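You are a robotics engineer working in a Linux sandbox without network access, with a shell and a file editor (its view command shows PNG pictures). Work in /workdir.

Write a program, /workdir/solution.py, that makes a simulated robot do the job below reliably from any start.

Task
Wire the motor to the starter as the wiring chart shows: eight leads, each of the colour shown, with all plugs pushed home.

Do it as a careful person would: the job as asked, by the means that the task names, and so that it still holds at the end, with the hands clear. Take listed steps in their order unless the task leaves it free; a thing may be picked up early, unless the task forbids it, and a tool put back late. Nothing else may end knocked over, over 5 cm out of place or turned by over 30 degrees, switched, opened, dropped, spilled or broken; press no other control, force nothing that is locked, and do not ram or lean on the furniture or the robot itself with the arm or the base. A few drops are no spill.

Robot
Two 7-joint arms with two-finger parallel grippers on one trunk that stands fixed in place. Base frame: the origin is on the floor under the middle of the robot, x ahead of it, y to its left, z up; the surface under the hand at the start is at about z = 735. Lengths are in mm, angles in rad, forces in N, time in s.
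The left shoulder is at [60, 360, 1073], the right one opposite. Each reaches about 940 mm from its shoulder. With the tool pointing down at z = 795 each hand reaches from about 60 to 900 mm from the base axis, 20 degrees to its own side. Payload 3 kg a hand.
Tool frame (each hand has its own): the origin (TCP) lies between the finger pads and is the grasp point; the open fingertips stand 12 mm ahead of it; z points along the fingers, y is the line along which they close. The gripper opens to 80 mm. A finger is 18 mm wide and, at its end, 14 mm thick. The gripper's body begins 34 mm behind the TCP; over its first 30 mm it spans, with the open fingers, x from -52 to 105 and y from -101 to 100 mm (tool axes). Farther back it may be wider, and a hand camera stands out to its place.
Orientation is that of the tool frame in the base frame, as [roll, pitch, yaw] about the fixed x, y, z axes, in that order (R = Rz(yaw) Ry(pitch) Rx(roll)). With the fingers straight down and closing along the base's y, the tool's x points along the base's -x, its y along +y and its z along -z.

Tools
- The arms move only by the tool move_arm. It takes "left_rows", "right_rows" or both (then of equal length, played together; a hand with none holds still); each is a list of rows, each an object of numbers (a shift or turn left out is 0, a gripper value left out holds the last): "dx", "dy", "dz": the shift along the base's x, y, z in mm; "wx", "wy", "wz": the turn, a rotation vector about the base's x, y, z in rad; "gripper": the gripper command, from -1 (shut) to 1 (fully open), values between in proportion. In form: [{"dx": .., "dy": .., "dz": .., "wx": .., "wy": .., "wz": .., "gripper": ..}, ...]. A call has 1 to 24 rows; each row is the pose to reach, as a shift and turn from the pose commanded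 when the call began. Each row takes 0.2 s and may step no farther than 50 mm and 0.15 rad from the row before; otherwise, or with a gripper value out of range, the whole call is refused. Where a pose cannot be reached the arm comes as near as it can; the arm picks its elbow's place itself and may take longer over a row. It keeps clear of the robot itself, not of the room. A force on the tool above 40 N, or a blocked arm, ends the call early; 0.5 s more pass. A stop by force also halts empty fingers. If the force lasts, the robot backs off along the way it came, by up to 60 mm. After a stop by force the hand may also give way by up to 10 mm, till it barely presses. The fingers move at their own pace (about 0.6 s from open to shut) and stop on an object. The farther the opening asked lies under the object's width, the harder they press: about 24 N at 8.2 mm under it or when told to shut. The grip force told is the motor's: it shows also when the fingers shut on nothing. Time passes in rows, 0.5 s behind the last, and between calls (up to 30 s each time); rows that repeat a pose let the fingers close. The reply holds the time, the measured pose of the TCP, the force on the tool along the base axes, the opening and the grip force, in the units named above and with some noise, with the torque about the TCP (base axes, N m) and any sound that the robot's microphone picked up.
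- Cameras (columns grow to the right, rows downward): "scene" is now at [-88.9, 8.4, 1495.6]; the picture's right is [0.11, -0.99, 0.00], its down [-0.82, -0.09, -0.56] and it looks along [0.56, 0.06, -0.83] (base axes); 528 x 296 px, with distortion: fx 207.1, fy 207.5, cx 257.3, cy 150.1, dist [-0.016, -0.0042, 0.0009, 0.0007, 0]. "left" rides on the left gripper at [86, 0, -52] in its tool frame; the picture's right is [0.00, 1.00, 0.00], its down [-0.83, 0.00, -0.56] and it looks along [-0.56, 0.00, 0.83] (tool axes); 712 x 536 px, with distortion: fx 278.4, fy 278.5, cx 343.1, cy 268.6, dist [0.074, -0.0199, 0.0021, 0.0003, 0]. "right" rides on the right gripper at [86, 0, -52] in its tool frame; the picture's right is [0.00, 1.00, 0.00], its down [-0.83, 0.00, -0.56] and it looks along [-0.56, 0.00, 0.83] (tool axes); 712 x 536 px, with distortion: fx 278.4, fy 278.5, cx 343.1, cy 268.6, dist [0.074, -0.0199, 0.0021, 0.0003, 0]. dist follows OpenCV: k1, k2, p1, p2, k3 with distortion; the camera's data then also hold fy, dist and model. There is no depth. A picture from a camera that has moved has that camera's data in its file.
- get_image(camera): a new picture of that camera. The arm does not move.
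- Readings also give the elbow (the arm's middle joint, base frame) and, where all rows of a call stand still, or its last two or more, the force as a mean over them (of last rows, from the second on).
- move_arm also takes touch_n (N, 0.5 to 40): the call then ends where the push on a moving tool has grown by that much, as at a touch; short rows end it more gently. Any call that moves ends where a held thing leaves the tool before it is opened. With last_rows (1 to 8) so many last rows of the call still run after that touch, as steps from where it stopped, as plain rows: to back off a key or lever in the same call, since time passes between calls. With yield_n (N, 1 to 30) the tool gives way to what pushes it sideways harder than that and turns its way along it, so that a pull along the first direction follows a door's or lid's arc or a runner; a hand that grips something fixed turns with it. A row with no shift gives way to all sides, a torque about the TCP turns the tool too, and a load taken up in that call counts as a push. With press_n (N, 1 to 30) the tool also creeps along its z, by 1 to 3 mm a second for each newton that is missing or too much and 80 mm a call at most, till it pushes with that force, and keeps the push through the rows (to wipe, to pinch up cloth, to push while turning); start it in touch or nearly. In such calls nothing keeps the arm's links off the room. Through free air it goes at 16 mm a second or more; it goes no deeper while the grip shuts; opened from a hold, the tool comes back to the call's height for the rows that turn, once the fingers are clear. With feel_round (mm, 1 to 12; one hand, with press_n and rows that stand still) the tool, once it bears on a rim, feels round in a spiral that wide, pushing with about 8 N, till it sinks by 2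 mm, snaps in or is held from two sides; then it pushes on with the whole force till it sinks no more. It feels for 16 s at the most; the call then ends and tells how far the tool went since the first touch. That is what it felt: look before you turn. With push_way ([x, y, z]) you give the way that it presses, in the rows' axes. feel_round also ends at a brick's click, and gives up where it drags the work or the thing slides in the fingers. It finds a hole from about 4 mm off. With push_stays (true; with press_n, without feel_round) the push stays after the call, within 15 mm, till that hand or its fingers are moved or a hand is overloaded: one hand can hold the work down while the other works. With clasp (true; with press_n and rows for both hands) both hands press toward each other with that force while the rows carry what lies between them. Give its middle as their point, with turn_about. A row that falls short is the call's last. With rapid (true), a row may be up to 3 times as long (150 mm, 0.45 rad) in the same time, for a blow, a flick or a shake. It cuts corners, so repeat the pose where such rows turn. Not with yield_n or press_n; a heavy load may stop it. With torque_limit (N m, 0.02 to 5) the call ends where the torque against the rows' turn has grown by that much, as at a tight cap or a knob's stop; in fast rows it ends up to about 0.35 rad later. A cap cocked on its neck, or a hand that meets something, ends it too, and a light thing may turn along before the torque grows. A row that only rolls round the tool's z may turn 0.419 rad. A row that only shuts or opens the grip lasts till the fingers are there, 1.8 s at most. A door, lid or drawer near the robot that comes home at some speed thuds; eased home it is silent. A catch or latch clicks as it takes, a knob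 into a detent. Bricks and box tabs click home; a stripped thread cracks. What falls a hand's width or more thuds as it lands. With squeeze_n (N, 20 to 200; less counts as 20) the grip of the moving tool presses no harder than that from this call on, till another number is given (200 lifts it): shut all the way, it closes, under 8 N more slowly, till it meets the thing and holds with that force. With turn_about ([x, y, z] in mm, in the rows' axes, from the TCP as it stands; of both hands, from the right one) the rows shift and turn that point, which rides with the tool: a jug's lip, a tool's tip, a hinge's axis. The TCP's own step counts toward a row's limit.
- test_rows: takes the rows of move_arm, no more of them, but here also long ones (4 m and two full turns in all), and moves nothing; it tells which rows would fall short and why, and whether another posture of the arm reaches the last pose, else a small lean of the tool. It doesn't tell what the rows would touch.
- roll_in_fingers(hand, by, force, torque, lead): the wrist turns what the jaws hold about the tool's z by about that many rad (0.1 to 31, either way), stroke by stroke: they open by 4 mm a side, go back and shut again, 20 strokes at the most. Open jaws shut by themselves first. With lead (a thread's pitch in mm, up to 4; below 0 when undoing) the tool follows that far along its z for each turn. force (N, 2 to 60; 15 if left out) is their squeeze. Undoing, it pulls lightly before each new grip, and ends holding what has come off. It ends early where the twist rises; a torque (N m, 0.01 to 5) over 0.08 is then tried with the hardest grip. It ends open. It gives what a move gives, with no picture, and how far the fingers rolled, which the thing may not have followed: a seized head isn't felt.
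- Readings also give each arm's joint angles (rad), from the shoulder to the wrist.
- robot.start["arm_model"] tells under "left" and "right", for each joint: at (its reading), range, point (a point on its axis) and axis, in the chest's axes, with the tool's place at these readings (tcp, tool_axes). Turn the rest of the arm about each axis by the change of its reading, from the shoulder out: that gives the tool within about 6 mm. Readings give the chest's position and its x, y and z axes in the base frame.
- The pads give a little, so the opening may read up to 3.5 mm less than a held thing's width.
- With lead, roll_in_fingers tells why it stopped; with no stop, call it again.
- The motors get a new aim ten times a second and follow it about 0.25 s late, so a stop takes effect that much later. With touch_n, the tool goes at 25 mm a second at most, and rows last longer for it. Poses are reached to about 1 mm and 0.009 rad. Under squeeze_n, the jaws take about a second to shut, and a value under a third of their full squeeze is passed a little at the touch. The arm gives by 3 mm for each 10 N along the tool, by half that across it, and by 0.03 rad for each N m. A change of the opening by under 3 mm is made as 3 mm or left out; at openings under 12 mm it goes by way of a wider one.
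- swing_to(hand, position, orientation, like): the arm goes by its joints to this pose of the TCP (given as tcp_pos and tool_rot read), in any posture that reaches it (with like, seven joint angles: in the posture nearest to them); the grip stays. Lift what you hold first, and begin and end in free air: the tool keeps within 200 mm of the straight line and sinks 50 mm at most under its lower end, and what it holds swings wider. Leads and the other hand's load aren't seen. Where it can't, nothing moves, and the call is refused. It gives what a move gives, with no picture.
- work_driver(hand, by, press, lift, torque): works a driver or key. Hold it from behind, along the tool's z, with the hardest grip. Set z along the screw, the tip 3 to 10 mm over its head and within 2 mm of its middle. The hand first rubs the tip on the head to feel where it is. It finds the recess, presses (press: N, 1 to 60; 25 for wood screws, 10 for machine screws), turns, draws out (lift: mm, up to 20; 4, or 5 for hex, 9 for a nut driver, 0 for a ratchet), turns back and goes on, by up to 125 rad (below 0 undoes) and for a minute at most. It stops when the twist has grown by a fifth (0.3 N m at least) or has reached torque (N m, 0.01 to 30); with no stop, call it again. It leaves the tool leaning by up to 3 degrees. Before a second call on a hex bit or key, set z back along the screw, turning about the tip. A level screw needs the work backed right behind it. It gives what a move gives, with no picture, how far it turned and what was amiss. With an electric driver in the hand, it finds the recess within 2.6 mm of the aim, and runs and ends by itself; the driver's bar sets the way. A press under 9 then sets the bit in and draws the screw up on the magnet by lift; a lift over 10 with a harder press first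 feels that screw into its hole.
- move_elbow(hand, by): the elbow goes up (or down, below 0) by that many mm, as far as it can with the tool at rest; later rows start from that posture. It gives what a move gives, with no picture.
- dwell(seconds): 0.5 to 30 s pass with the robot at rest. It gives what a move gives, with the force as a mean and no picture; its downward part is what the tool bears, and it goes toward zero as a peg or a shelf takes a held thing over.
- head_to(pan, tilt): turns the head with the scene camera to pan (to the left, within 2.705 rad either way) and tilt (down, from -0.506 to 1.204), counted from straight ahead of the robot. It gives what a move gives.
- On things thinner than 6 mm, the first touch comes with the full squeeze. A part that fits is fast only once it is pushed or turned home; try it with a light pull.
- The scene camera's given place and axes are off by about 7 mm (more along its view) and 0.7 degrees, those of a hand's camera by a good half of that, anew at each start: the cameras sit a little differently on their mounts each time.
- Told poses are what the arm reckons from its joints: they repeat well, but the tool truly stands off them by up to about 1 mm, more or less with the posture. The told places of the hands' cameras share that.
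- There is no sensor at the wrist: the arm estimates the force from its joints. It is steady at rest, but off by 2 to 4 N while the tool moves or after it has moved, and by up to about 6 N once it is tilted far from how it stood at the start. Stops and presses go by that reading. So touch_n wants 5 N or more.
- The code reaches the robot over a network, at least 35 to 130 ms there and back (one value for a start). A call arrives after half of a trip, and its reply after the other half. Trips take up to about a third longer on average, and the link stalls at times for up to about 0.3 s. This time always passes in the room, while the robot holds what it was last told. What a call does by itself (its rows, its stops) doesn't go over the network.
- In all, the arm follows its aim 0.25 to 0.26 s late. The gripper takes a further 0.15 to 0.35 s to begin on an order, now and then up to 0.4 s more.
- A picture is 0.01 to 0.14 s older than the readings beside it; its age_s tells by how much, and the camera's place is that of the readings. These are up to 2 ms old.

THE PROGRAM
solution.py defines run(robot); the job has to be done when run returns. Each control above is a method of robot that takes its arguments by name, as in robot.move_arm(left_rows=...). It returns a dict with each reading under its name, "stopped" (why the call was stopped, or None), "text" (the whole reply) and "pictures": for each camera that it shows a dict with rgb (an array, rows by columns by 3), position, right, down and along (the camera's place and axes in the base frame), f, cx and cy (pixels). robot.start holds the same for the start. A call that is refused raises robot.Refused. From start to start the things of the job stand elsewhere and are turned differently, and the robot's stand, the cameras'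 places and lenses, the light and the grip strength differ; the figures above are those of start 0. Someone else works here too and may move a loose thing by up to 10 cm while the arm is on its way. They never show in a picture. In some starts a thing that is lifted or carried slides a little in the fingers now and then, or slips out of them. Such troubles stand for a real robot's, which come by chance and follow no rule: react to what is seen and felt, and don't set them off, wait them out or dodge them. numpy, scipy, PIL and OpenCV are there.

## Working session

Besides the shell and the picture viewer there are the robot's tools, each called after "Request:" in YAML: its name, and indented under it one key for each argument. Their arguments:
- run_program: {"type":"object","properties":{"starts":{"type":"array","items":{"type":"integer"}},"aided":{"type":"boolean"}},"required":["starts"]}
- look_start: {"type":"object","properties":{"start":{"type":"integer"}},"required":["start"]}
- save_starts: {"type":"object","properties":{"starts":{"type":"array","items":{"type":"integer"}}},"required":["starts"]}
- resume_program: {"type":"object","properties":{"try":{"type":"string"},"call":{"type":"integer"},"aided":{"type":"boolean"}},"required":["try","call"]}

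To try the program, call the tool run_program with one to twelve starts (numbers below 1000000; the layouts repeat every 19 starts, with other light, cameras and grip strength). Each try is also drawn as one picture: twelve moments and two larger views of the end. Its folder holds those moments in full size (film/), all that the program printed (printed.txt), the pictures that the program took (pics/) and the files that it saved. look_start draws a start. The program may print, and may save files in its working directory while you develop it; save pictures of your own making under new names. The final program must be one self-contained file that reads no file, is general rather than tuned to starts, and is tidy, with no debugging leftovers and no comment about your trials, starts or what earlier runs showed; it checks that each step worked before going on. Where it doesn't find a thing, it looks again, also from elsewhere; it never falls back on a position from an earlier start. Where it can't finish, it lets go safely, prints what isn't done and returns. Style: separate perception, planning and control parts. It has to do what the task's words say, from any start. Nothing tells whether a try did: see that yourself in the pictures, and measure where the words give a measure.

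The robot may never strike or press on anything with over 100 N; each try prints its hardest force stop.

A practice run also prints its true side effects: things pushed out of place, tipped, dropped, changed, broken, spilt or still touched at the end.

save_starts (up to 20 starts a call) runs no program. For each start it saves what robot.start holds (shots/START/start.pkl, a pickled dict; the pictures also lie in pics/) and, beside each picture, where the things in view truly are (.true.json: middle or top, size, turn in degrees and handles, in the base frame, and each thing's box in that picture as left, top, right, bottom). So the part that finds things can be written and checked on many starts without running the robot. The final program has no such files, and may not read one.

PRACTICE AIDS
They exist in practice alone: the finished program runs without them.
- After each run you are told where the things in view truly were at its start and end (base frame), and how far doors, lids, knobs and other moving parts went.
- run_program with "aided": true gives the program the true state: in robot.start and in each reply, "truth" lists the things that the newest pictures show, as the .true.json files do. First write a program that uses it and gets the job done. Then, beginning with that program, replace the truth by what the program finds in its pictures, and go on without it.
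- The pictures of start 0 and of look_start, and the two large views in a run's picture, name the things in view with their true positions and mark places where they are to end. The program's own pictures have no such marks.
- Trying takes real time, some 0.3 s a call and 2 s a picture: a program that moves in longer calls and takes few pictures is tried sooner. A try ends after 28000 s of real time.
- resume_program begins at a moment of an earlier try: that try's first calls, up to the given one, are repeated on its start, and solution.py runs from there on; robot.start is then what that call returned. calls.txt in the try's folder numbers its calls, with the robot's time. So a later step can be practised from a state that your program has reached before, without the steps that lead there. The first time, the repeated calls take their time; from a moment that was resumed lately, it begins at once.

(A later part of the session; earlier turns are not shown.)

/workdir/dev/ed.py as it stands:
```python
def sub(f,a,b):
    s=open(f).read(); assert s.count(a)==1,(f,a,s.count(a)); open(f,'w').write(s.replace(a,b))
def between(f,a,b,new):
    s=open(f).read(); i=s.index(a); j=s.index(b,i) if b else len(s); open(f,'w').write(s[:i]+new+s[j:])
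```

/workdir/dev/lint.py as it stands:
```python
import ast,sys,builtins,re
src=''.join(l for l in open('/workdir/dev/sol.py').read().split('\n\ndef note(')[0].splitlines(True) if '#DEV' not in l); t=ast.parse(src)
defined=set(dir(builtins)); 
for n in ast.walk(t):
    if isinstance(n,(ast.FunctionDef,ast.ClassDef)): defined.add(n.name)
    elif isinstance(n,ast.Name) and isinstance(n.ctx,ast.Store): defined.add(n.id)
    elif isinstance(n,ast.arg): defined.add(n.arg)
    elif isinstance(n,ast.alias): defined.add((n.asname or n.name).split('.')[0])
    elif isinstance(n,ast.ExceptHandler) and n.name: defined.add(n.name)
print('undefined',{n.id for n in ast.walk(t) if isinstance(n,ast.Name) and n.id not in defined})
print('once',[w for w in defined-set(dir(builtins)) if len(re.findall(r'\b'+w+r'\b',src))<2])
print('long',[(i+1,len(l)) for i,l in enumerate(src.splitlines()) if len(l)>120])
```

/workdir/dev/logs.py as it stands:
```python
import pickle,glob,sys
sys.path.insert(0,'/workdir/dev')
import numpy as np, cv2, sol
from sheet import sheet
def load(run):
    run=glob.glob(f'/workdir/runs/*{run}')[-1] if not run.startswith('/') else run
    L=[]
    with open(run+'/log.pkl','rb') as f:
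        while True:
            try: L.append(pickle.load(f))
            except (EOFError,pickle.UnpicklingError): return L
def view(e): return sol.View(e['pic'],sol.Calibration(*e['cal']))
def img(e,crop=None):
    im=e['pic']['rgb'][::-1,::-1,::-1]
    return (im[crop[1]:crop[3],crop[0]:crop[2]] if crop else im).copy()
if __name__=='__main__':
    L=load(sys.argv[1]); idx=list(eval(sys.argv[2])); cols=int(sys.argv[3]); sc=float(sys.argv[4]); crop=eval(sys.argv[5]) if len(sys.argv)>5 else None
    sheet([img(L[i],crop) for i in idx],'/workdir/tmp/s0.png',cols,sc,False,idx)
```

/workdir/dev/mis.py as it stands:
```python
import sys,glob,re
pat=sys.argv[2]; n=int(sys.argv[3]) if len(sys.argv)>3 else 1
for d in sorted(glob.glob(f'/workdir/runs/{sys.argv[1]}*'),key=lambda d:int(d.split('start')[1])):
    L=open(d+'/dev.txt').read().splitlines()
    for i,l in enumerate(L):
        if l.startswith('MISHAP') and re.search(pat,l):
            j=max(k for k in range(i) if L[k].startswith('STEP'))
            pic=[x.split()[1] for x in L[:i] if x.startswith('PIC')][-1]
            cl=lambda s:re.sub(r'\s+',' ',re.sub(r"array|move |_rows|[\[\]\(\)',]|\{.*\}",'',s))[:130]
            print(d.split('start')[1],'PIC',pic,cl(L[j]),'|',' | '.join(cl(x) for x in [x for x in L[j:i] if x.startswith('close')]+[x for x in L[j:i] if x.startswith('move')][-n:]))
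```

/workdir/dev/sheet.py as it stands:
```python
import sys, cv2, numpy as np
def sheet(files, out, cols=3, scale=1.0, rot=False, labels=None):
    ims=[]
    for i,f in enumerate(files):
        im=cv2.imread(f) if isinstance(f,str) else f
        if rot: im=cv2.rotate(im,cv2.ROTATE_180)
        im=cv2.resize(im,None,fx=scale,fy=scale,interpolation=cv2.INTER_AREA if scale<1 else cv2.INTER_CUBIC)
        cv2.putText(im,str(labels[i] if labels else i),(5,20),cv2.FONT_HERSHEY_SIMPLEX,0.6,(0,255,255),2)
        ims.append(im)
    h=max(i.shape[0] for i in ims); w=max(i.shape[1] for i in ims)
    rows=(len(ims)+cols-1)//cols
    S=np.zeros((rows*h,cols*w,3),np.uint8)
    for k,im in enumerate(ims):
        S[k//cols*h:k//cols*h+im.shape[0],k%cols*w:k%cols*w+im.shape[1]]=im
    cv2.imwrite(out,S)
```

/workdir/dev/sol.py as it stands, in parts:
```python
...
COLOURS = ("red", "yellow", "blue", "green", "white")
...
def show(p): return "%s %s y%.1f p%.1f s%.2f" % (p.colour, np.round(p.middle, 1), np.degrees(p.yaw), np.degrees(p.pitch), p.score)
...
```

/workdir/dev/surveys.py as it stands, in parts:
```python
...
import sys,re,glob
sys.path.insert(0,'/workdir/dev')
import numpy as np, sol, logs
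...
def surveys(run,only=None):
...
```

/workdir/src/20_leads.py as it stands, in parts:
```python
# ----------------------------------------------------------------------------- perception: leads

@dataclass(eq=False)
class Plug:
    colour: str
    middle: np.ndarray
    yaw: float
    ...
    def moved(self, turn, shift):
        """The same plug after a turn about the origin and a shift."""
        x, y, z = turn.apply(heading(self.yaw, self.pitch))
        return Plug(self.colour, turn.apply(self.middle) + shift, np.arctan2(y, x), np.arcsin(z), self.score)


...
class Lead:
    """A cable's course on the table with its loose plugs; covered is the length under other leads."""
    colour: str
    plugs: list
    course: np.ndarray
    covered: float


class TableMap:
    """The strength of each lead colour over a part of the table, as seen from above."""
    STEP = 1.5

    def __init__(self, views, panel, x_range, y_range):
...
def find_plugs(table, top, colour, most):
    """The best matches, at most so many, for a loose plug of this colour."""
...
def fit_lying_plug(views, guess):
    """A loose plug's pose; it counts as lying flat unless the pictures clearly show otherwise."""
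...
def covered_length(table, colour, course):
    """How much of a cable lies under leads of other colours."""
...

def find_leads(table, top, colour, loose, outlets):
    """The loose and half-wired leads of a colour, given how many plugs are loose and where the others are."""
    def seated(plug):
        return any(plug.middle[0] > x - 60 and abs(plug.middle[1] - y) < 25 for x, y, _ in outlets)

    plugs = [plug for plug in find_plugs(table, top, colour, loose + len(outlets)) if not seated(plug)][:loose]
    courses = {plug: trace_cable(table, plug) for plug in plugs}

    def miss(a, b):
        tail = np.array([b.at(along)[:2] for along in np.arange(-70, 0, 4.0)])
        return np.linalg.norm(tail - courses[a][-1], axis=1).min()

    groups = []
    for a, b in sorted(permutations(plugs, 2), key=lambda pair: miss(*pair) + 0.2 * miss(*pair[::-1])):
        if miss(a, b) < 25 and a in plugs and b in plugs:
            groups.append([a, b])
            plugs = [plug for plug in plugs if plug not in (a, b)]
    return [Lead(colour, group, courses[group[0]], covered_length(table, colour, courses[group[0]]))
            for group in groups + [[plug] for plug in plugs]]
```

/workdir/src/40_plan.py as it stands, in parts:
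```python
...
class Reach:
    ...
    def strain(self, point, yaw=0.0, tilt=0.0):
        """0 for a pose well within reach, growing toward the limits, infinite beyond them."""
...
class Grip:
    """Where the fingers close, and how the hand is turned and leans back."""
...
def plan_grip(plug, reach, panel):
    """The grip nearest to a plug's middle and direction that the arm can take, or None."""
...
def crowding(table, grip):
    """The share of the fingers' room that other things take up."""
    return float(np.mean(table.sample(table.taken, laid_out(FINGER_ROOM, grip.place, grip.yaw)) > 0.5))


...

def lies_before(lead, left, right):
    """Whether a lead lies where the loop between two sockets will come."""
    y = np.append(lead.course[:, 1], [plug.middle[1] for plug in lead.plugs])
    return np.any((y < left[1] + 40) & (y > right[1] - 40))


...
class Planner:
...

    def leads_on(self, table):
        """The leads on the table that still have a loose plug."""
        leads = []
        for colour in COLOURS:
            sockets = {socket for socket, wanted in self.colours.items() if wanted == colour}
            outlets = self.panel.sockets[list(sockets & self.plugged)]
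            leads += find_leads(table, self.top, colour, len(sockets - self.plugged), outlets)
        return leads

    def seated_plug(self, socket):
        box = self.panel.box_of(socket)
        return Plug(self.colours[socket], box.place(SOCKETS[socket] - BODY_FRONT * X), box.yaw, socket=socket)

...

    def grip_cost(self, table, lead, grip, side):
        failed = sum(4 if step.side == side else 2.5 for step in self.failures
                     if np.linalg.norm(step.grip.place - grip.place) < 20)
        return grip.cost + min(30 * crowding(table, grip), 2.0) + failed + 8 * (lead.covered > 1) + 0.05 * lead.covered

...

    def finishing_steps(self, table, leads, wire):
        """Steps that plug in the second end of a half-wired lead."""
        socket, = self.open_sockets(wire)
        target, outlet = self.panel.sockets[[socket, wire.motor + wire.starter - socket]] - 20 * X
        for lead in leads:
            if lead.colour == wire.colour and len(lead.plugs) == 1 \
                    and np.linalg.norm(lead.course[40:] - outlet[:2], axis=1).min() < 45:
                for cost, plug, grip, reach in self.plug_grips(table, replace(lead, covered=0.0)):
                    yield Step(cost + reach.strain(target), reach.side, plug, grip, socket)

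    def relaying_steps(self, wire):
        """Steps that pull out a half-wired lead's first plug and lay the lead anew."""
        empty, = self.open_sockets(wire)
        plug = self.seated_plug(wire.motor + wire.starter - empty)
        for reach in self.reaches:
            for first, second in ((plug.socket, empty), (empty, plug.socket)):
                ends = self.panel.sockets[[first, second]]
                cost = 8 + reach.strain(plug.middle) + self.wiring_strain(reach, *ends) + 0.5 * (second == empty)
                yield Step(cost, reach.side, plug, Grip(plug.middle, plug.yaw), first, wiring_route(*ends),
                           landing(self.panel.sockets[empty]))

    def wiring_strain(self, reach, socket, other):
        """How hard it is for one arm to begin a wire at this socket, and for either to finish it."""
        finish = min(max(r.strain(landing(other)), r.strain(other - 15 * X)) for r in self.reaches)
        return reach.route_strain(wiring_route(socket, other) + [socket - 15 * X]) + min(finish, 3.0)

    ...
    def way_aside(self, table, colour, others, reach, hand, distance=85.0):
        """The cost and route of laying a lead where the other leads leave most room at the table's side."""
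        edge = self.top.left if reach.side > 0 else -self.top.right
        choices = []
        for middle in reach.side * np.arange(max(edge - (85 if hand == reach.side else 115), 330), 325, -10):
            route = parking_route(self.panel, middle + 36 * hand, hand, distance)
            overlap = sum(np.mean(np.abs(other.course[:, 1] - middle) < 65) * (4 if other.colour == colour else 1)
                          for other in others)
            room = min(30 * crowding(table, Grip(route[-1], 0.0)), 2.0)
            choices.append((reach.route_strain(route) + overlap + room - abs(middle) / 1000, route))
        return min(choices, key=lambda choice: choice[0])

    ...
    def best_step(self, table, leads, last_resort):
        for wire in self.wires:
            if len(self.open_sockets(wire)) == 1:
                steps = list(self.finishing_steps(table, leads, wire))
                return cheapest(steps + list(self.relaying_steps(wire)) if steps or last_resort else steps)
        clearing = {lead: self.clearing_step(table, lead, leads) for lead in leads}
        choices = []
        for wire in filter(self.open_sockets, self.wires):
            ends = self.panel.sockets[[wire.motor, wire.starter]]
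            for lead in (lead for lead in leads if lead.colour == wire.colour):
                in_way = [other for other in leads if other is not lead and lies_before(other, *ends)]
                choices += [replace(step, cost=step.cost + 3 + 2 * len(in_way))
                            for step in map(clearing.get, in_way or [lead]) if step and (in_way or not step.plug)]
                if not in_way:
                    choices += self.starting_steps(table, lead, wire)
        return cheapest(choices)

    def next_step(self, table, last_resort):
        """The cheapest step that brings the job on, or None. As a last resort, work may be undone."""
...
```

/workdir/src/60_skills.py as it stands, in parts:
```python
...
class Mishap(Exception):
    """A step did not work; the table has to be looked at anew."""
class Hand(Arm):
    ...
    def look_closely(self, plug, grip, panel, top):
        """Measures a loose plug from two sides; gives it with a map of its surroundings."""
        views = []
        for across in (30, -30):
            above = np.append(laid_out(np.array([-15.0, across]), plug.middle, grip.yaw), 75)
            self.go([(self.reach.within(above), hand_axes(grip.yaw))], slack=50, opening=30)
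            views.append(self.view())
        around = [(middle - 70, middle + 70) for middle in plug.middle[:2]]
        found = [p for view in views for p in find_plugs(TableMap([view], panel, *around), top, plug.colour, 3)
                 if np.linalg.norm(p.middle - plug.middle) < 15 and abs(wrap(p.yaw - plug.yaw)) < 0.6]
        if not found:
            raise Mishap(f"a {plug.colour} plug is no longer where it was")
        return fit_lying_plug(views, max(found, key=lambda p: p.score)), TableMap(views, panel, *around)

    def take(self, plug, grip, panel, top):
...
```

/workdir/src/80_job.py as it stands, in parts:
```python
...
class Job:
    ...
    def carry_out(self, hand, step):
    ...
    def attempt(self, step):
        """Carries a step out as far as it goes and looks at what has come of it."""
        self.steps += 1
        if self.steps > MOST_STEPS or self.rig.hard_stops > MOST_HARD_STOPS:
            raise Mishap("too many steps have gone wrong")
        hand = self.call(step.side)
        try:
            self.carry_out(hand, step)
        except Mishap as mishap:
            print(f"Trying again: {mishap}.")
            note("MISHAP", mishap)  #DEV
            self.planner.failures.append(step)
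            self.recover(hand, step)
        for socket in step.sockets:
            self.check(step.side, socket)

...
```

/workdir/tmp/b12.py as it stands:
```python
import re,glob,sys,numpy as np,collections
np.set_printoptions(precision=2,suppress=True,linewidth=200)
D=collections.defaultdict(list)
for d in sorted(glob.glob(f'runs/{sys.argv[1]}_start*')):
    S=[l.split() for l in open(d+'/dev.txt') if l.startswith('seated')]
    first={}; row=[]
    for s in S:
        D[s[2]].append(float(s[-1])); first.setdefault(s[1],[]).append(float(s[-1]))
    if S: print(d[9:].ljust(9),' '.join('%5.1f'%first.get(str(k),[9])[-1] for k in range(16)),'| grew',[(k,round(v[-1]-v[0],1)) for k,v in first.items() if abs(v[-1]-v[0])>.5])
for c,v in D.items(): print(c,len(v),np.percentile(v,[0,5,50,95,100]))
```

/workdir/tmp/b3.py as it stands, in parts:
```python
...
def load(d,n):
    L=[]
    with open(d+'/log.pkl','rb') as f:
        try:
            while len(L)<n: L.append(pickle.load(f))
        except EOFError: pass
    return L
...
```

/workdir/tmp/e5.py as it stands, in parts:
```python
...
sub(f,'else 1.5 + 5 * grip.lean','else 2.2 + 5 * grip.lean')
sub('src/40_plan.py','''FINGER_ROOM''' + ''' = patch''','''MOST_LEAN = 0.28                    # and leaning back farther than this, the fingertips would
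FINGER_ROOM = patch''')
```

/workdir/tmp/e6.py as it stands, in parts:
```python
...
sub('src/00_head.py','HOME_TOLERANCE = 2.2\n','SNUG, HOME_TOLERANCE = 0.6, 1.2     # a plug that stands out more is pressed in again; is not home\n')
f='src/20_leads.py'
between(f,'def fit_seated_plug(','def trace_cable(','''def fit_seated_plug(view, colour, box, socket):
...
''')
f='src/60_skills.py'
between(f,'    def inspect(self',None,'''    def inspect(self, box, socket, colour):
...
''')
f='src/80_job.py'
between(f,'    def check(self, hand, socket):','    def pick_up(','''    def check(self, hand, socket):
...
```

```bash
cd /workdir && cat > tmp/c2.py <<'E'
import pickle,numpy as np
out=pickle.load(open('tmp/c1a.pkl','rb'))+pickle.load(open('tmp/c1b.pkl','rb'))
real={};extra={}
for run,n,c,k,pl,step,pics in out:
    real.setdefault(c,[]).extend(p[0] for p in pl[:k]); extra.setdefault(c,[]).extend(p[0] for p in pl[k:])
    if len(pl)<k or any(p[0]<0.85 for p in pl[:k]) or any(p[0]>0.68 for p in pl[k:]): print(run,n,c,k,[tuple(np.round(p[:3],2).tolist()) for p in pl if p[0]<0.9],len(pl),pics)
for c in real: print(c,len(real[c]),np.round(np.percentile(real[c],[0,1,5,50]),2),len(extra[c]),extra[c] and np.round(np.percentile(extra[c],[50,90,100]),2))
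E
python3 tmp/c2.py | cut -c1-200 | tail -50
```

```text
033_start60 16 yellow 0 [(0.76, -126.0, 22.5), (0.63, -126.0, -21.0)] 2 [153, 154, 155, 156]
033_start60 17 yellow 0 [(0.77, -126.0, 22.5), (0.64, -126.0, -21.0), (0.6, -60.0, -121.5), (0.6, -108.0, -46.5)] 4 [162, 163, 164, 165]
033_start60 18 yellow 0 [(0.76, -126.0, 22.5)] 1 [171, 172, 173, 174]
033_start60 19 yellow 0 [(0.72, -126.0, 22.5), (0.6, -106.5, -55.5)] 2 [180, 181, 182, 183]
033_start61 9 blue 0 [(0.7, -127.5, -10.5), (0.61, -123.0, -1.5)] 2 [96, 97, 98, 99]
033_start61 10 blue 0 [(0.68, -127.5, -12.0)] 1 [105, 106, 107, 108]
033_start61 11 blue 0 [(0.69, -126.0, -13.5)] 1 [114, 115, 116, 117]
033_start61 12 blue 0 [(0.7, -127.5, -10.5)] 1 [121, 122, 123, 124]
033_start61 13 blue 0 [(0.71, -126.0, -15.0), (0.6, -108.0, -96.0)] 2 [130, 131, 132, 133]
033_start61 19 white 0 [(0.68, -91.5, -7.5), (0.62, -141.0, -142.5), (0.62, -88.5, -201.0)] 3 [179, 180, 181, 182]
033_start63 0 white 2 [(0.68, -108.0, 0.0)] 3 [23, 24, 25, 26]
033_start63 14 blue 0 [(0.69, -124.5, 3.0), (0.63, -96.0, 45.0), (0.61, -102.0, -100.5)] 3 [143, 144, 145, 146]
033_start63 15 blue 0 [(0.7, -124.5, 3.0), (0.63, -94.5, 46.5), (0.61, -102.0, -100.5), (0.6, -136.5, 93.0)] 4 [152, 153, 154, 155]
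028_start54 19 yellow 0 [(0.7, -127.5, 19.5), (0.64, -150.0, 85.5), (0.63, -126.0, -18.0), (0.61, -111.0, -49.5)] 4 [182, 183, 184, 185]
028_start40 6 blue 0 [(0.68, -129.0, -9.0), (0.66, -121.5, -15.0)] 2 [71, 72, 73, 74]
028_start40 7 blue 0 [(0.7, -127.5, -10.5)] 1 [80, 81, 82, 83]
028_start40 8 yellow 2 [(0.69, -127.5, 18.0), (0.62, -112.5, 46.5), (0.6, -99.0, 60.0)] 5 [89, 90, 91, 92]
028_start40 8 blue 0 [(0.69, -118.5, -18.0)] 1 [89, 90, 91, 92]
028_start40 9 yellow 2 [(0.71, -127.5, 18.0), (0.63, -106.5, 52.5), (0.61, -117.0, -46.5)] 5 [98, 99, 100, 101]
028_start40 9 blue 0 [(0.71, -117.0, -19.5)] 1 [98, 99, 100, 101]
028_start40 10 yellow 2 [(0.74, -117.0, 37.5), (0.63, -130.5, 6.0), (0.61, -102.0, -70.5)] 5 [107, 108, 109, 110]
028_start40 10 blue 0 [(0.72, -117.0, -19.5), (0.66, -105.0, -97.5), (0.61, -66.0, 84.0), (0.6, -93.0, 48.0)] 4 [107, 108, 109, 110]
028_start40 11 yellow 2 [(0.71, -123.0, 28.5), (0.63, -108.0, 571.5)] 4 [116, 117, 118, 119]
028_start40 11 blue 0 [(0.71, -117.0, -19.5), (0.64, -105.0, -97.5), (0.62, -66.0, 82.5)] 3 [116, 117, 118, 119]
028_start40 12 yellow 2 [(0.73, -117.0, 37.5), (0.61, -133.5, -9.0), (0.61, -118.5, -45.0), (0.61, -102.0, -72.0)] 6 [125, 126, 127, 128]
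028_start40 13 yellow 2 [(0.73, -118.5, 36.0), (0.65, -130.5, 6.0), (0.61, -103.5, -70.5)] 5 [134, 135, 136, 137]
028_start40 14 yellow 2 [(0.71, -124.5, 27.0)] 3 [143, 144, 145, 146]
028_start40 15 yellow 1 [(0.72, -124.5, 27.0), (0.65, -133.5, -7.5), (0.6, -103.5, -70.5)] 4 [152, 153, 154, 155]
028_start40 16 yellow 0 [(0.7, -127.5, 24.0)] 1 [161, 162, 163, 164]
028_start40 17 yellow 0 [(0.72, -127.5, 22.5), (0.61, -145.5, 102.0), (0.6, -103.5, -70.5)] 3 [170, 171, 172, 173]
028_start42 0 yellow 4 [(0.71, -175.5, -9.0), (0.64, -240.0, -7.5), (0.6, -123.0, -382.5)] 7 [23, 24, 25, 26]
028_start42 1 yellow 4 [(0.76, -183.0, -10.5), (0.64, -240.0, -7.5), (0.62, -123.0, -385.5)] 7 [29, 30, 31, 32]
028_start42 2 yellow 4 [(0.69, -175.5, -9.0), (0.65, -240.0, -7.5), (0.63, -123.0, -385.5)] 7 [35, 36, 37, 38]
028_start42 11 blue 0 [(0.69, -127.5, -10.5), (0.65, -120.0, -16.5), (0.61, -103.5, -100.5), (0.6, -91.5, 45.0), (0.6, -66.0, 82.5)] 5 [113, 114, 115, 116]
028_start42 12 blue 0 [(0.69, -127.5, -9.0), (0.61, -67.5, 82.5), (0.61, -118.5, -18.0), (0.61, -103.5, -100.5)] 4 [122, 123, 124, 125]
028_start42 13 blue 0 [(0.69, -127.5, -10.5), (0.62, -120.0, -16.5), (0.62, -67.5, 82.5)] 3 [130, 131, 132, 133]
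028_start42 14 blue 0 [(0.7, -124.5, 1.5), (0.61, -94.5, 46.5), (0.61, -103.5, -100.5), (0.6, -67.5, 82.5)] 4 [139, 140, 141, 142]
028_start42 15 blue 0 [(0.68, -124.5, 1.5), (0.62, -93.0, 46.5), (0.61, -105.0, -99.0), (0.6, -67.5, 82.5)] 4 [148, 149, 150, 151]
028_start42 16 red 1 [(0.71, -168.0, 10.5)] 2 [152, 153, 154, 155]
028_start42 17 blue 0 [(0.69, -124.5, 1.5), (0.61, -105.0, -99.0), (0.6, -66.0, 84.0)] 3 [161, 162, 163, 164]
028_start42 18 blue 0 [(0.68, -124.5, 1.5), (0.62, -105.0, -99.0), (0.61, -67.5, 82.5)] 3 [170, 171, 172, 173]
028_start42 19 blue 0 [(0.69, -124.5, 1.5), (0.61, -103.5, -100.5), (0.6, -70.5, 76.5)] 3 [179, 180, 181, 182]
028_start42 20 blue 0 [(0.69, -124.5, 1.5), (0.62, -105.0, -99.0), (0.61, -69.0, 78.0)] 3 [190, 191, 192, 193]
028_start43 16 yellow 2 [(0.69, -127.5, -12.0)] 3 [153, 154, 155, 156]
028_start43 18 yellow 2 [(0.69, -126.0, -19.5), (0.64, -124.5, 28.5)] 4 [171, 172, 173, 174]
red 1026 [0.96 1.   1.06 1.13] 31 [0.61 0.64 0.71]
yellow 1138 [0.96 0.98 1.13 1.2 ] 409 [0.65 0.72 0.84]
blue 885 [1.03 1.14 1.17 1.2 ] 704 [0.62 0.68 0.82]
green 678 [0.66 1.   1.03 1.15] 33 [0.62 0.64 0.67]
white 586 [0.62 0.74 1.01 1.22] 210 [0.64 0.7  0.77]
```

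```bash
cd /workdir && cat > tmp/c2.py <<'E'
import pickle,numpy as np
out=pickle.load(open('tmp/c1a.pkl','rb'))+pickle.load(open('tmp/c1b.pkl','rb'))
for run,n,c,k,pl,step,pics in out:
    if len(pl)<k or any(p[0]<0.95 for p in pl[:k]) or any(p[0]>0.8 for p in pl[k:]): print(run,n,c,k,[tuple(np.round(p[:3],2).tolist()) for p in pl if 0.6<p[0]<0.95][:2],len(pl),pics[0])
E
python3 tmp/c2.py | cut -c1-200 | tail -50
```

```text
028_start51 8 white 2 [] 1 77
028_start51 9 white 2 [] 1 83
028_start51 10 white 2 [(0.92, -22.5, 40.5)] 1 87
028_start51 11 white 2 [(0.66, -22.5, -33.0)] 2 91
028_start51 12 white 2 [(0.62, -24.0, -34.5), (0.6, -120.0, -16.5)] 3 95
028_start51 31 white 2 [(0.87, -124.5, -13.5)] 1 195
028_start51 32 white 2 [] 1 199
028_start51 33 white 2 [(0.67, -141.0, -21.0)] 2 205
028_start51 34 white 2 [(0.77, -82.5, 73.5), (0.72, -99.0, 100.5)] 4 211
028_start51 35 white 2 [(0.76, -82.5, 75.0), (0.71, -99.0, 102.0)] 3 215
028_start51 36 white 2 [(0.76, -82.5, 76.5), (0.69, -100.5, 103.5)] 5 219
028_start51 37 white 2 [(0.76, -84.0, 78.0), (0.67, -111.0, 106.5)] 4 223
028_start51 38 white 2 [(0.74, -84.0, 82.5), (0.7, -115.5, 106.5)] 4 227
028_start51 39 white 2 [(0.74, -84.0, 82.5), (0.7, -121.5, 106.5)] 4 231
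028_start51 40 white 2 [(0.74, -84.0, 82.5), (0.7, -115.5, 106.5)] 4 235
028_start51 41 white 2 [(0.75, -79.5, 93.0), (0.66, -108.0, 109.5)] 3 239
028_start51 42 white 2 [(0.74, -81.0, 91.5), (0.7, -115.5, 111.0)] 4 243
028_start51 43 white 2 [(0.75, -79.5, 96.0), (0.69, -108.0, 112.5)] 5 247
028_start51 44 white 2 [(0.75, -79.5, 99.0), (0.62, -108.0, 114.0)] 3 251
028_start51 45 white 2 [(0.75, -78.0, 97.5), (0.68, -111.0, 112.5)] 4 255
028_start51 46 white 2 [(0.75, -76.5, 97.5), (0.68, -105.0, 114.0)] 5 259
028_start51 47 white 2 [(0.74, -79.5, 99.0), (0.66, -129.0, 102.0)] 4 263
028_start51 48 white 2 [] 1 269
028_start51 49 white 2 [] 1 275
028_start51 50 white 2 [] 1 280
028_start51 51 white 2 [] 1 285
028_start51 52 white 2 [(0.66, -144.0, 28.5)] 2 291
028_start51 53 white 2 [] 1 297
028_start51 54 white 2 [] 1 303
028_start51 55 white 2 [] 1 309
028_start51 56 white 2 [] 1 315
028_start51 57 white 2 [] 1 321
028_start51 58 white 2 [] 1 327
028_start51 59 white 2 [] 1 333
028_start51 60 white 2 [] 1 339
028_start51 61 white 2 [] 1 345
028_start51 62 white 2 [] 1 351
028_start51 63 white 2 [] 1 357
028_start51 64 white 2 [] 1 363
028_start51 65 white 2 [] 1 369
028_start51 66 white 2 [] 1 373
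028_start51 67 white 2 [] 1 379
028_start51 68 white 2 [] 1 385
028_start51 69 white 2 [] 1 389
028_start51 70 white 2 [] 1 393
033_start59 0 white 2 [(0.86, -60.0, -18.0)] 2 23
033_start59 1 white 2 [(0.8, -60.0, -18.0)] 2 29
033_start59 16 blue 0 [(0.82, -75.0, 72.0)] 1 161
033_start59 17 blue 0 [(0.82, -75.0, 72.0)] 1 170
033_start60 0 yellow 4 [(0.84, -208.5, 4.5), (0.82, -172.5, 3.0)] 7 23
```

```bash
cd /workdir && python3 tmp/c2.py | cut -c1-200 | grep -v "028_start51" | head -40;  python3 dev/logs.py 033_start59 "[25,26]" 2 1.1
```

```text
033_start41 1 yellow 4 [(0.83, -205.5, 3.0), (0.78, -169.5, 3.0)] 6 29
033_start48 12 red 1 [] 0 122
033_start48 13 red 1 [] 0 126
033_start48 14 red 1 [] 0 130
033_start58 3 green 2 [(0.67, -88.5, 390.0)] 2 41
033_start58 4 green 2 [(0.66, -88.5, 390.0)] 2 50
033_start58 5 green 2 [(0.66, -88.5, 390.0)] 2 59
028_start48 27 white 1 [(0.83, -190.5, -169.5)] 1 228
028_start50 0 white 2 [(0.85, -58.5, -1.5)] 2 23
028_start50 1 white 2 [(0.79, -58.5, -1.5)] 2 29
028_start50 2 white 2 [(0.76, -58.5, -1.5)] 2 35
028_start50 3 white 2 [(0.78, -58.5, -1.5)] 2 41
028_start50 4 white 2 [(0.79, -58.5, -1.5)] 2 47
033_start59 0 white 2 [(0.86, -60.0, -18.0)] 2 23
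033_start59 1 white 2 [(0.8, -60.0, -18.0)] 2 29
033_start59 16 blue 0 [(0.82, -75.0, 72.0)] 1 161
033_start59 17 blue 0 [(0.82, -75.0, 72.0)] 1 170
033_start60 0 yellow 4 [(0.84, -208.5, 4.5), (0.82, -172.5, 3.0)] 7 23
```

View /workdir/tmp/s0.png

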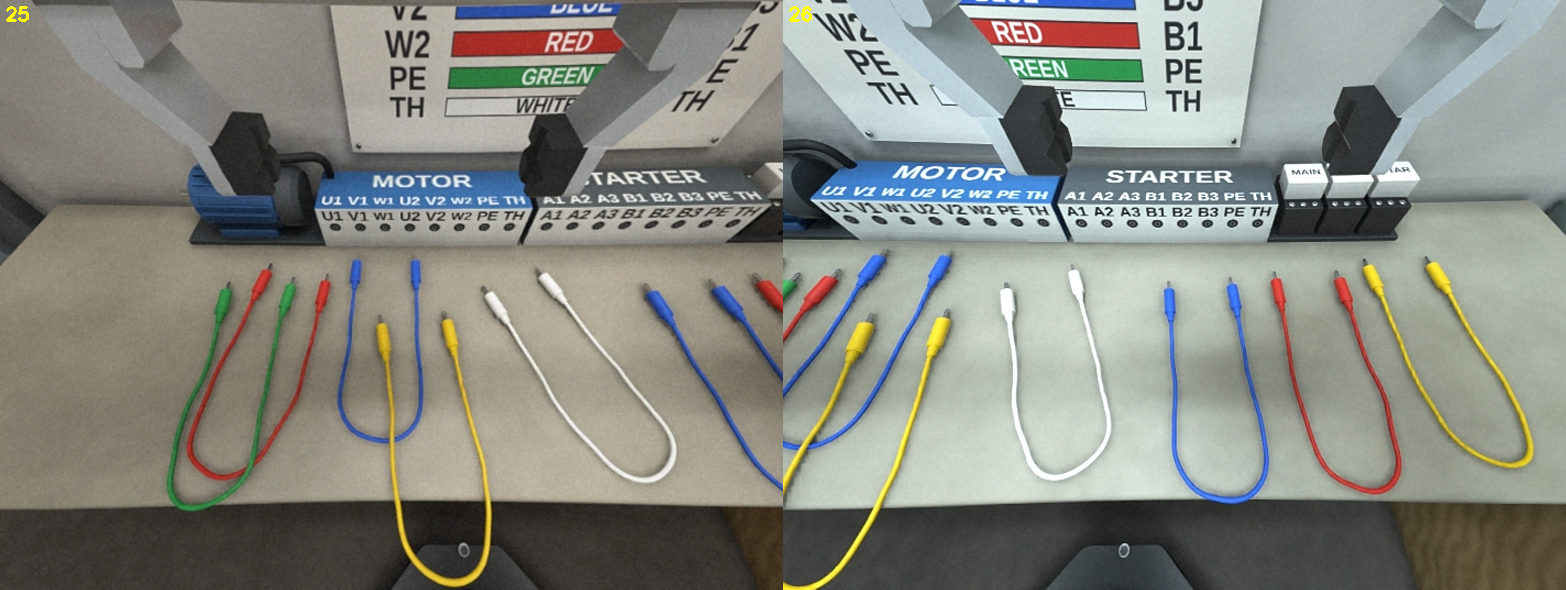

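```bash
cd /workdir && cat > tmp/c3.py <<'E'
import pickle,numpy as np,re
out=pickle.load(open('tmp/c1a.pkl','rb'))+pickle.load(open('tmp/c1b.pkl','rb'))
D={(r,n,c):(k,pl,step) for r,n,c,k,pl,step,pics in out}
rows=[]
for (r,n,c),(k,pl,step) in D.items():
    m=re.match(r'STEP (-?1) (\w+) .*-> None \[array\(\[(.*)\]\)\]',step)
    if not m or m[2]!=c or (r,n+1,c) not in D: continue
    t=np.array([float(v) for v in m[3].split(',')])[:2]
    k2,pl2,_=D[r,n+1,c]
    new=[p for p in pl2[:k2] if all(np.hypot(p[1]-q[1],p[2]-q[2])>6 for q in pl[:k])]
    new=sorted(new,key=lambda p:abs(p[2]-t[1]))
    if len(new)==2: rows.append([new[0][1]-t[0],new[0][2]-t[1],new[1][1]-t[0],abs(new[1][2]-t[1]),np.degrees(new[0][3]),np.degrees(new[1][3])])
    else: print(r,n,c,t,np.round(new))
rows=np.array(rows); print(len(rows)); print(np.round(np.percentile(rows,[0,10,50,90,100],axis=0)))
E
python3 tmp/c3.py | head -30; cat runs/0{24,28,33}_*/dev.txt | grep "^close" | sed -E 's/.* s([0-9.-]+) crowd.*/\1/' | sort -n | head -30 | tr '\n' ' '
```

```text
028_start51 5 white [-86.5 545. ] [[  1. -48. 134.   0.]]
028_start51 7 white [-86.5 395. ] []
028_start51 34 white [-86.5 365. ] []
028_start51 35 white [-86.5 363. ] []
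028_start51 36 white [ -87. -437.] []
028_start51 37 white [ -87. -519.] []
028_start51 38 white [-86.5 365. ] []
028_start51 39 white [-86.5 363. ] []
028_start51 40 white [ -87. -437.] [[  1. -80.  93.  -1.]]
028_start51 44 white [-86.5 365. ] []
028_start51 47 white [ -87. -519.] [[   1. -117.  -50.   -1.]]
028_start51 52 white [ -87. -437.] []
56
[[-22. -10. -38.   9. -45. -60.]
 [  7.  -4. -21.  44.  -7. -15.]
 [  8.  -0.   2.  71.   0.   0.]
 [ 10.   4.  57. 103.   0.   7.]
 [ 15. 480.  71. 602.   7.  30.]]
0.21 0.22 0.22 0.22 0.22 0.22 0.22 0.22 0.22 0.22 0.22 0.22 0.22 0.22 0.23 0.23 0.23 0.23 0.23 0.23 0.23 0.23 0.23 0.23 0.23 0.23 0.23 0.23 0.23 0.23 
```

```bash
cd /workdir && cat runs/0{24,28,33}_*/dev.txt | grep "^close" | sed -E 's/.* s([0-9.-]+) crowd.*/\1/' | sort -n | awk '{b=int($1*20)/20; c[b]++} END{for(k in c) print k, c[k]}' | sort -n | tr '\n' ';'; echo; grep -E "^close.* s0\.[3-5]" runs/0{24,28,33}_*/dev.txt | cut -c1-140 | head -20; cat dev/ed.py
```

```text
0.2 33;0.25 7;0.3 8;0.45 1;0.5 2;0.55 3;0.6 60;0.65 121;0.7 233;0.75 125;0.8 1;0.85 1;0.9 4;0.95 109;1 2;
runs/028_start51/dev.txt:close white [-79.8  36.8   6. ] y2 p-0.0 s0.33 crowd 0.00 back 3.00 lean 0.00
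runs/028_start51/dev.txt:close white [-177.7   86.3    6. ] y97 p-0.0 s0.51 crowd 0.17 back 3.00 lean 0.00
runs/028_start51/dev.txt:close white [-129.8   70.6    6. ] y90 p-0.0 s0.49 crowd 0.02 back 3.00 lean 0.00
runs/028_start51/dev.txt:close white [-103.1   81.9    3.9] y79 p-6.0 s0.56 crowd 0.00 back 3.00 lean 0.00
runs/033_start57/dev.txt:close blue [-133.9    4.3    6.9] y124 p-6.8 s0.30 crowd 0.11 back 3.00 lean 0.00
runs/033_start57/dev.txt:close blue [-108.9  -22.8   10.2] y127 p-9.8 s0.30 crowd 0.07 back 3.00 lean 0.00
runs/033_start57/dev.txt:close blue [-108.7  -22.5   10.1] y127 p-9.9 s0.30 crowd 0.07 back 3.00 lean 0.00
runs/033_start57/dev.txt:close blue [-108.7  -22.9   10.5] y127 p-9.7 s0.30 crowd 0.07 back 3.00 lean 0.00
runs/033_start57/dev.txt:close blue [-108.7  -22.6   10.1] y127 p-10.2 s0.30 crowd 0.05 back 3.00 lean 0.00
runs/033_start57/dev.txt:close blue [-108.6  -23.    10.1] y127 p-10.1 s0.30 crowd 0.05 back 3.00 lean 0.00
runs/033_start57/dev.txt:close blue [-108.6  -21.9    9.8] y127 p-10.3 s0.30 crowd 0.12 back 3.00 lean 0.00
runs/033_start59/dev.txt:close blue [-150.6   73.7    6. ] y78 p0.0 s0.54 crowd 0.00 back 3.00 lean 0.00
runs/033_start59/dev.txt:close red [-179.5  -16.3    6. ] y-86 p-0.0 s0.55 crowd 0.00 back 3.00 lean 0.00
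runs/033_start61/dev.txt:close yellow [-64.7  21.2   6. ] y13 p-0.0 s0.59 crowd 0.00 back 3.00 lean 0.00
def sub(f,a,b):
    s=open(f).read(); assert s.count(a)==1,(f,a,s.count(a)); open(f,'w').write(s.replace(a,b))
def between(f,a,b,new):
    s=open(f).read(); i=s.index(a); j=s.index(b,i) if b else len(s); open(f,'w').write(s[:i]+new+s[j:])
```

```bash
cd /workdir && cat > tmp/e1.py <<'E'
import sys; sys.path.insert(0,'dev')
from ed import *
f='src/20_leads.py'
sub(f,'''    course: np.ndarray
    covered: float

''','''    course: np.ndarray
    covered: float

    @property
    def doubtful(self):
        return len(self.plugs) == 1 and self.plugs[0].score < SURE_MATCH

''')
sub(f,'''# ----------------------------------------------------------------------------- perception: leads

''','''# ----------------------------------------------------------------------------- perception: leads

SURE_MATCH = 0.88                   # below this score, a match for a plug may be just a thick-looking cable


''')
between(f,'def find_leads(','    courses = {plug','''def find_leads(table, plugs):
    """The leads that these loose plugs, all of one colour, belong to."""
''')
sub(f,'''    return [Lead(colour, group, courses[group[0]], covered_length(table, colour, courses[group[0]]))
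            for group in groups + [[plug] for plug in plugs]]''','''    return [Lead(first.colour, [first, *rest], courses[first], covered_length(table, first.colour, courses[first]))
            for first, *rest in groups + [[plug] for plug in plugs]]''')
f='src/40_plan.py'
between(f,'    def leads_on(','    def seated_plug','''    def learn(self, step, worked):
        """Keeps in mind where a grip has failed, or may have, until a plug of its colour has been moved."""
        if worked and step.plug:
            self.failures = [old for old in self.failures if old.plug and old.plug.colour != step.plug.colour]
        else:
            self.failures.append(step)

    def failures_at(self, place):
        return [step for step in self.failures if np.linalg.norm(step.grip.place - place) < 20]

    def loose_plugs(self, table, colour):
        """The plugs of a colour that lie on the table, leaving out matches that have not held up."""
        sockets = {socket for socket, wanted in self.colours.items() if wanted == colour}
        outlets = self.panel.sockets[list(sockets & self.plugged)]
        plugs = [plug for plug in find_plugs(table, self.top, colour, len(sockets) + 3)
                 if not any(plug.middle[0] > x - 60 and abs(plug.middle[1] - y) < 25 for x, y, _ in outlets)
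                 and len(self.failures_at(plug.middle)) < (2 if plug.score < SURE_MATCH else 6)]
        return plugs[:len(sockets - self.plugged)]

    def leads_on(self, table):
        """The leads on the table that still have a loose plug."""
        return [lead for colour in COLOURS for lead in find_leads(table, self.loose_plugs(table, colour))]

''')
between(f,'    def grip_cost(','    def finishing_steps','''    def failure_cost(self, place, side):
        return sum(4 if step.side == side else 2.5 for step in self.failures_at(place))

    def grip_cost(self, table, lead, grip, side):
        buried = 8 * (lead.covered > 1) + 0.05 * lead.covered
        return grip.cost + min(30 * crowding(table, grip), 2.0) + self.failure_cost(grip.place, side) + buried

    def plug_grips(self, table, lead):
        for plug in lead.plugs:
            for reach in self.reaches:
                if grip := plan_grip(plug, reach, self.panel):
                    doubt = 3 * max(0.0, 1 - plug.score) + 4 * lead.doubtful
                    yield self.grip_cost(table, lead, grip, reach.side) + doubt, plug, grip, reach

''')
sub(f,'''                cost = 8 + reach.strain(plug.middle) + self.wiring_strain(reach, *ends) + 0.5 * (second == empty)
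''','''                cost = 8 + 0.5 * (second == empty) + self.failure_cost(plug.middle, reach.side)
                cost += reach.strain(plug.middle) + self.wiring_strain(reach, *ends)
''')
sub(f,'''            room = min(30 * crowding(table, Grip(route[-1], 0.0)), 2.0)
''','''            room = min(30 * crowding(table, Grip(route[-1], 0.0)), 2.0) + plug_clash(route, others)
''')
sub(f,'''def lies_before(''','''def plug_clash(route, others):
    """How nearly a parking route sets its held and its hanging plug down on those of other leads."""
    return sum(weight * np.exp(-np.sum(((plug.middle - spot)[:2] / [60, 20]) ** 2))
               for other in others for plug in other.plugs for weight, spot in ((4, route[-1]), (2, route[0] - 35 * X)))


def lies_before(''')
sub(f,'''                in_way = [other for other in leads if other is not lead and lies_before(other, *ends)]
''','''                in_way = [other for other in leads
                          if other is not lead and not other.doubtful and lies_before(other, *ends)]
''')
f='src/60_skills.py'
sub(f,'''        if not found:
            raise Mishap(f"a {plug.colour} plug is no longer where it was")
        return fit_lying_plug(views, max(found, key=lambda p: p.score)), TableMap(views, panel, *around)
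''','''        fitted = found and fit_lying_plug(views, max(found, key=lambda p: p.score))
        if not fitted or fitted.score < 0.42:
            raise Mishap(f"no {plug.colour} plug lies where one was seen")
        return fitted, TableMap(views, panel, *around)
''')
f='src/80_job.py'
sub(f,'''            self.carry_out(hand, step)
        except Mishap as mishap:''','''            self.carry_out(hand, step)
            self.planner.learn(step, worked=True)
        except Mishap as mishap:''')
sub(f,'''            self.planner.failures.append(step)
''','''            self.planner.learn(step, worked=False)
''')
E
python3 tmp/e1.py && python3 dev/build.py && python3 dev/lint.py; cat > tmp/c4.py <<'E'
import sys; sys.path.insert(0,'/workdir/dev')
import numpy as np, sol
from surveys import surveys
run=sys.argv[1]; only=eval(sys.argv[2]) if len(sys.argv)>2 else None
for n,p,table,line,pics in surveys(run,only):
    s=p.next_step(table,False)
    new=s and 'STEP %d %s -> %s %s cost %.2f'%(s.side,sol.show(s.plug) if s.plug else s.grip.place,s.socket,s.route[-1:] and s.route[-1],s.cost)
    print(n,line[5:95].replace('array',''),'\n   ',new and new[5:])
E
python3 tmp/c4.py 033_start57 "[0,1,2,3,4,8,9,13,14,19,20,25,26,27]"
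```

```text
undefined set()
once []
long []
0 -1 blue [-130.5 -129.     6. ] y22 p0.0 s1.18 -> None [([ -85.1, -567. ,   40. ])] co 
    -1 blue [-130.5 -129.     6. ] y22.5 p0.0 s1.18 -> None [ -85. -567.   40.] cost 8.47
1 1 yellow [-87.  87.   6.] y7 p0.0 s1.24 -> None [([-85.7, 557. ,  40. ])] cost 6.53 
    1 yellow [-87.  87.   6.] y7.5 p0.0 s1.24 -> None [-85. 567.  40.] cost 6.56
2 -1 white [-55.5 -91.5   6. ] y7 p0.0 s1.19 -> None [([ -85.1, -507. ,   40. ])] cost  
    1 white [-55.5 -91.5   6. ] y7.5 p0.0 s1.19 -> None [-85. 335.  40.] cost 5.56
3 1 red [-100.5  169.5    6. ] y7 p0.0 s1.12 -> None [([-85.7, 295. ,  40. ])] cost 5.1 
    1 red [-100.5  169.5    6. ] y7.5 p0.0 s1.12 -> None [-85. 335.  40.] cost 5.53
4 1 blue [-72. 204.   6.] y7 p0.0 s1.21 -> 2 [([-80.7, 171.6, 140. ])] cost 0.00 
    1 blue [-72. 204.   6.] y7.5 p0.0 s1.21 -> 2 [-80. 172. 140.] cost 0.00
8 1 blue [-133.5   96.     6. ] y-135 p0.0 s0.60 -> 13 [([ -80.4, -172. ,  140. ])] cos 
    1 yellow [-78.  556.5   6. ] y0.0 p0.0 s1.21 -> 1 [-81.  201.9 140. ] cost 0.00
9 1 blue [-133.5   96.     6. ] y-135 p0.0 s0.60 -> 13 [([ -80.3, -172.2,  140. ])] cos 
    1 yellow [-78. 558.   6.] y0.0 p0.0 s1.21 -> 1 [-81.  201.9 140. ] cost 0.00
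13 -1 blue [-135.    0.    6.] y142 p0.0 s0.61 -> 4 [([-80.4, 112.6, 140. ])] cost 8.13 
    -1 yellow [-163.5 -358.5    6. ] y7.5 p0.0 s1.22 -> 12 [ -80.  -141.9  140. ] cost 0.70
14 -1 blue [-135.    0.    6.] y142 p0.0 s0.62 -> 4 [([-80.2, 112.7, 140. ])] cost 12.10 
    -1 yellow [-163.5 -358.5    6. ] y7.5 p0.0 s1.22 -> 12 [ -80.  -141.9  140. ] cost 0.70
19 1 blue [-139.5    7.5    6. ] y135 p0.0 s0.62 -> 4 [([-80.8, 111.6, 140. ])] cost 11. 
    1 green [-61.5 445.5   6. ] y7.5 p0.0 s1.16 -> 6 [-80.9  51.6 140. ] cost 0.00
20 1 green [-61.5 444.    6. ] y0 p0.0 s1.15 -> 6 [([-81. ,  51.6, 140. ])] cost 0.00 
    1 green [-61.5 444.    6. ] y0.0 p0.0 s1.15 -> 6 [-81.   51.6 140. ] cost 0.00
25 -1 blue [-106.5  -25.5    6. ] y142 p0.0 s0.66 -> 4 [([-80.5, 112.6, 140. ])] cost 15 
    -1 white [ -69. -510.    6.] y0.0 p0.0 s1.27 -> 15 [ -80.1 -231.1  140. ] cost 0.30
26 -1 blue [-106.5  -25.5    6. ] y142 p0.0 s0.66 -> 4 [([-80.2, 112.6, 140. ])] cost 19 
    -1 white [ -69. -510.    6.] y0.0 p0.0 s1.29 -> 15 [ -80.1 -231.1  140. ] cost 0.30
27 -1 blue [-106.5  -25.5    6. ] y142 p0.0 s0.64 -> 4 [([-79.9, 112.5, 140. ])] cost 23 
    -1 white [ -70.5 -510.     6. ] y0.0 p0.0 s1.27 -> 15 [ -80.1 -231.1  140. ] cost 0.30
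```

Request:
run_program:
  starts: [57]
  aided: true

```text
start 57: the program ran to its end; ended at 1311 s after 950 calls; force stops 0; side effects: none; picture: runs/034_start57/film.png
truly, at the start (base frame, mm): red patch lead middle [356.0, 338.0, 739.0]; red plug middle [467.0, 382.0, 741.0], turned 94.0 degrees; red plug middle [471.0, 310.0, 741.0], turned 94.0 degrees; yellow patch lead middle [289.0, -204.0, 733.0]; yellow plug middle [395.0, -149.0, 741.0], turned 100.0 degrees; yellow plug middle [407.0, -219.0, 741.0], turned 100.0 degrees; blue patch lead middle [392.0, 290.0, 738.0]; blue plug middle [498.0, 344.0, 741.0], turned 99.0 degrees; blue plug middle [510.0, 273.0, 741.0], turned 99.0 degrees; yellow patch lead middle [374.0, 180.0, 738.0]; yellow plug middle [484.0, 227.0, 741.0], turned 96.0 degrees; yellow plug middle [491.0, 156.0, 741.0], turned 96.0 degrees; blue patch lead middle [323.0, -6.0, 737.0]; blue plug middle [410.0, 77.0, 741.0], turned 116.0 degrees; blue plug middle [441.0, 11.0, 741.0], turned 116.0 degrees; red patch lead middle [401.0, -122.0, 738.0]
truly, at the end (base frame, mm): red patch lead middle [468.0, 245.0, 751.0]; red plug middle [559.0, 371.0, 769.0], turned 91.0 degrees; red plug middle [561.0, 119.0, 769.0], turned 89.0 degrees; yellow patch lead middle [477.0, 139.0, 754.0]; yellow plug middle [560.0, 281.0, 769.0], turned 91.0 degrees; yellow plug middle [560.0, -1.0, 769.0], turned 89.0 degrees; blue patch lead middle [469.0, 186.0, 749.0]; blue plug middle [560.0, 311.0, 769.0], turned 91.0 degrees; blue plug middle [560.0, 59.0, 769.0], turned 89.0 degrees; yellow patch lead middle [469.0, 216.0, 751.0]; yellow plug middle [560.0, 341.0, 769.0], turned 91.0 degrees; yellow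 plug middle [561.0, 89.0, 769.0], turned 89.0 degrees; blue patch lead middle [478.0, 110.0, 751.0]; blue plug middle [561.0, 251.0, 769.0], turned 91.0 degrees; blue plug middle [560.0, -31.0, 769.0], turned 89.0 degrees; red patch lead middle [457.0, 125.0, 751.0]
All eight leads are wired as the chart shows, with all plugs home.
```

```bash
cd /workdir; python3 dev/mis.py 034 "MISHAP|LEAN" 5 | head; python3 tmp/b12.py 034; ls runs/034_start57 runs/034_start57/film | head -30
```

```text
start57    -0.1  -0.1   0.1  -0.1   0.0  -0.2  -0.2   0.0  -0.2  -0.1   0.0  -0.1   0.1   0.4   0.2   0.1 | grew []
blue 8 [-0.06 -0.02  0.06  0.32  0.39]
red 8 [-0.24 -0.24 -0.16 -0.01  0.03]
yellow 8 [-0.34 -0.32 -0.11  0.13  0.13]
green 4 [-0.23 -0.22  0.01  0.23  0.23]
white 4 [-0.06 -0.05  0.03  0.08  0.09]
runs/034_start57:
calls.txt
dev.txt
film
film.png
log.pkl
pics
printed.txt
solution.py

runs/034_start57/film:
00_0s.png
01_42s.png
02_98s.png
03_143s.png
04_205s.png
05_324s.png
06_447s.png
07_683s.png
08_800s.png
09_938s.png
10_1156s.png
11_1311s.png
```

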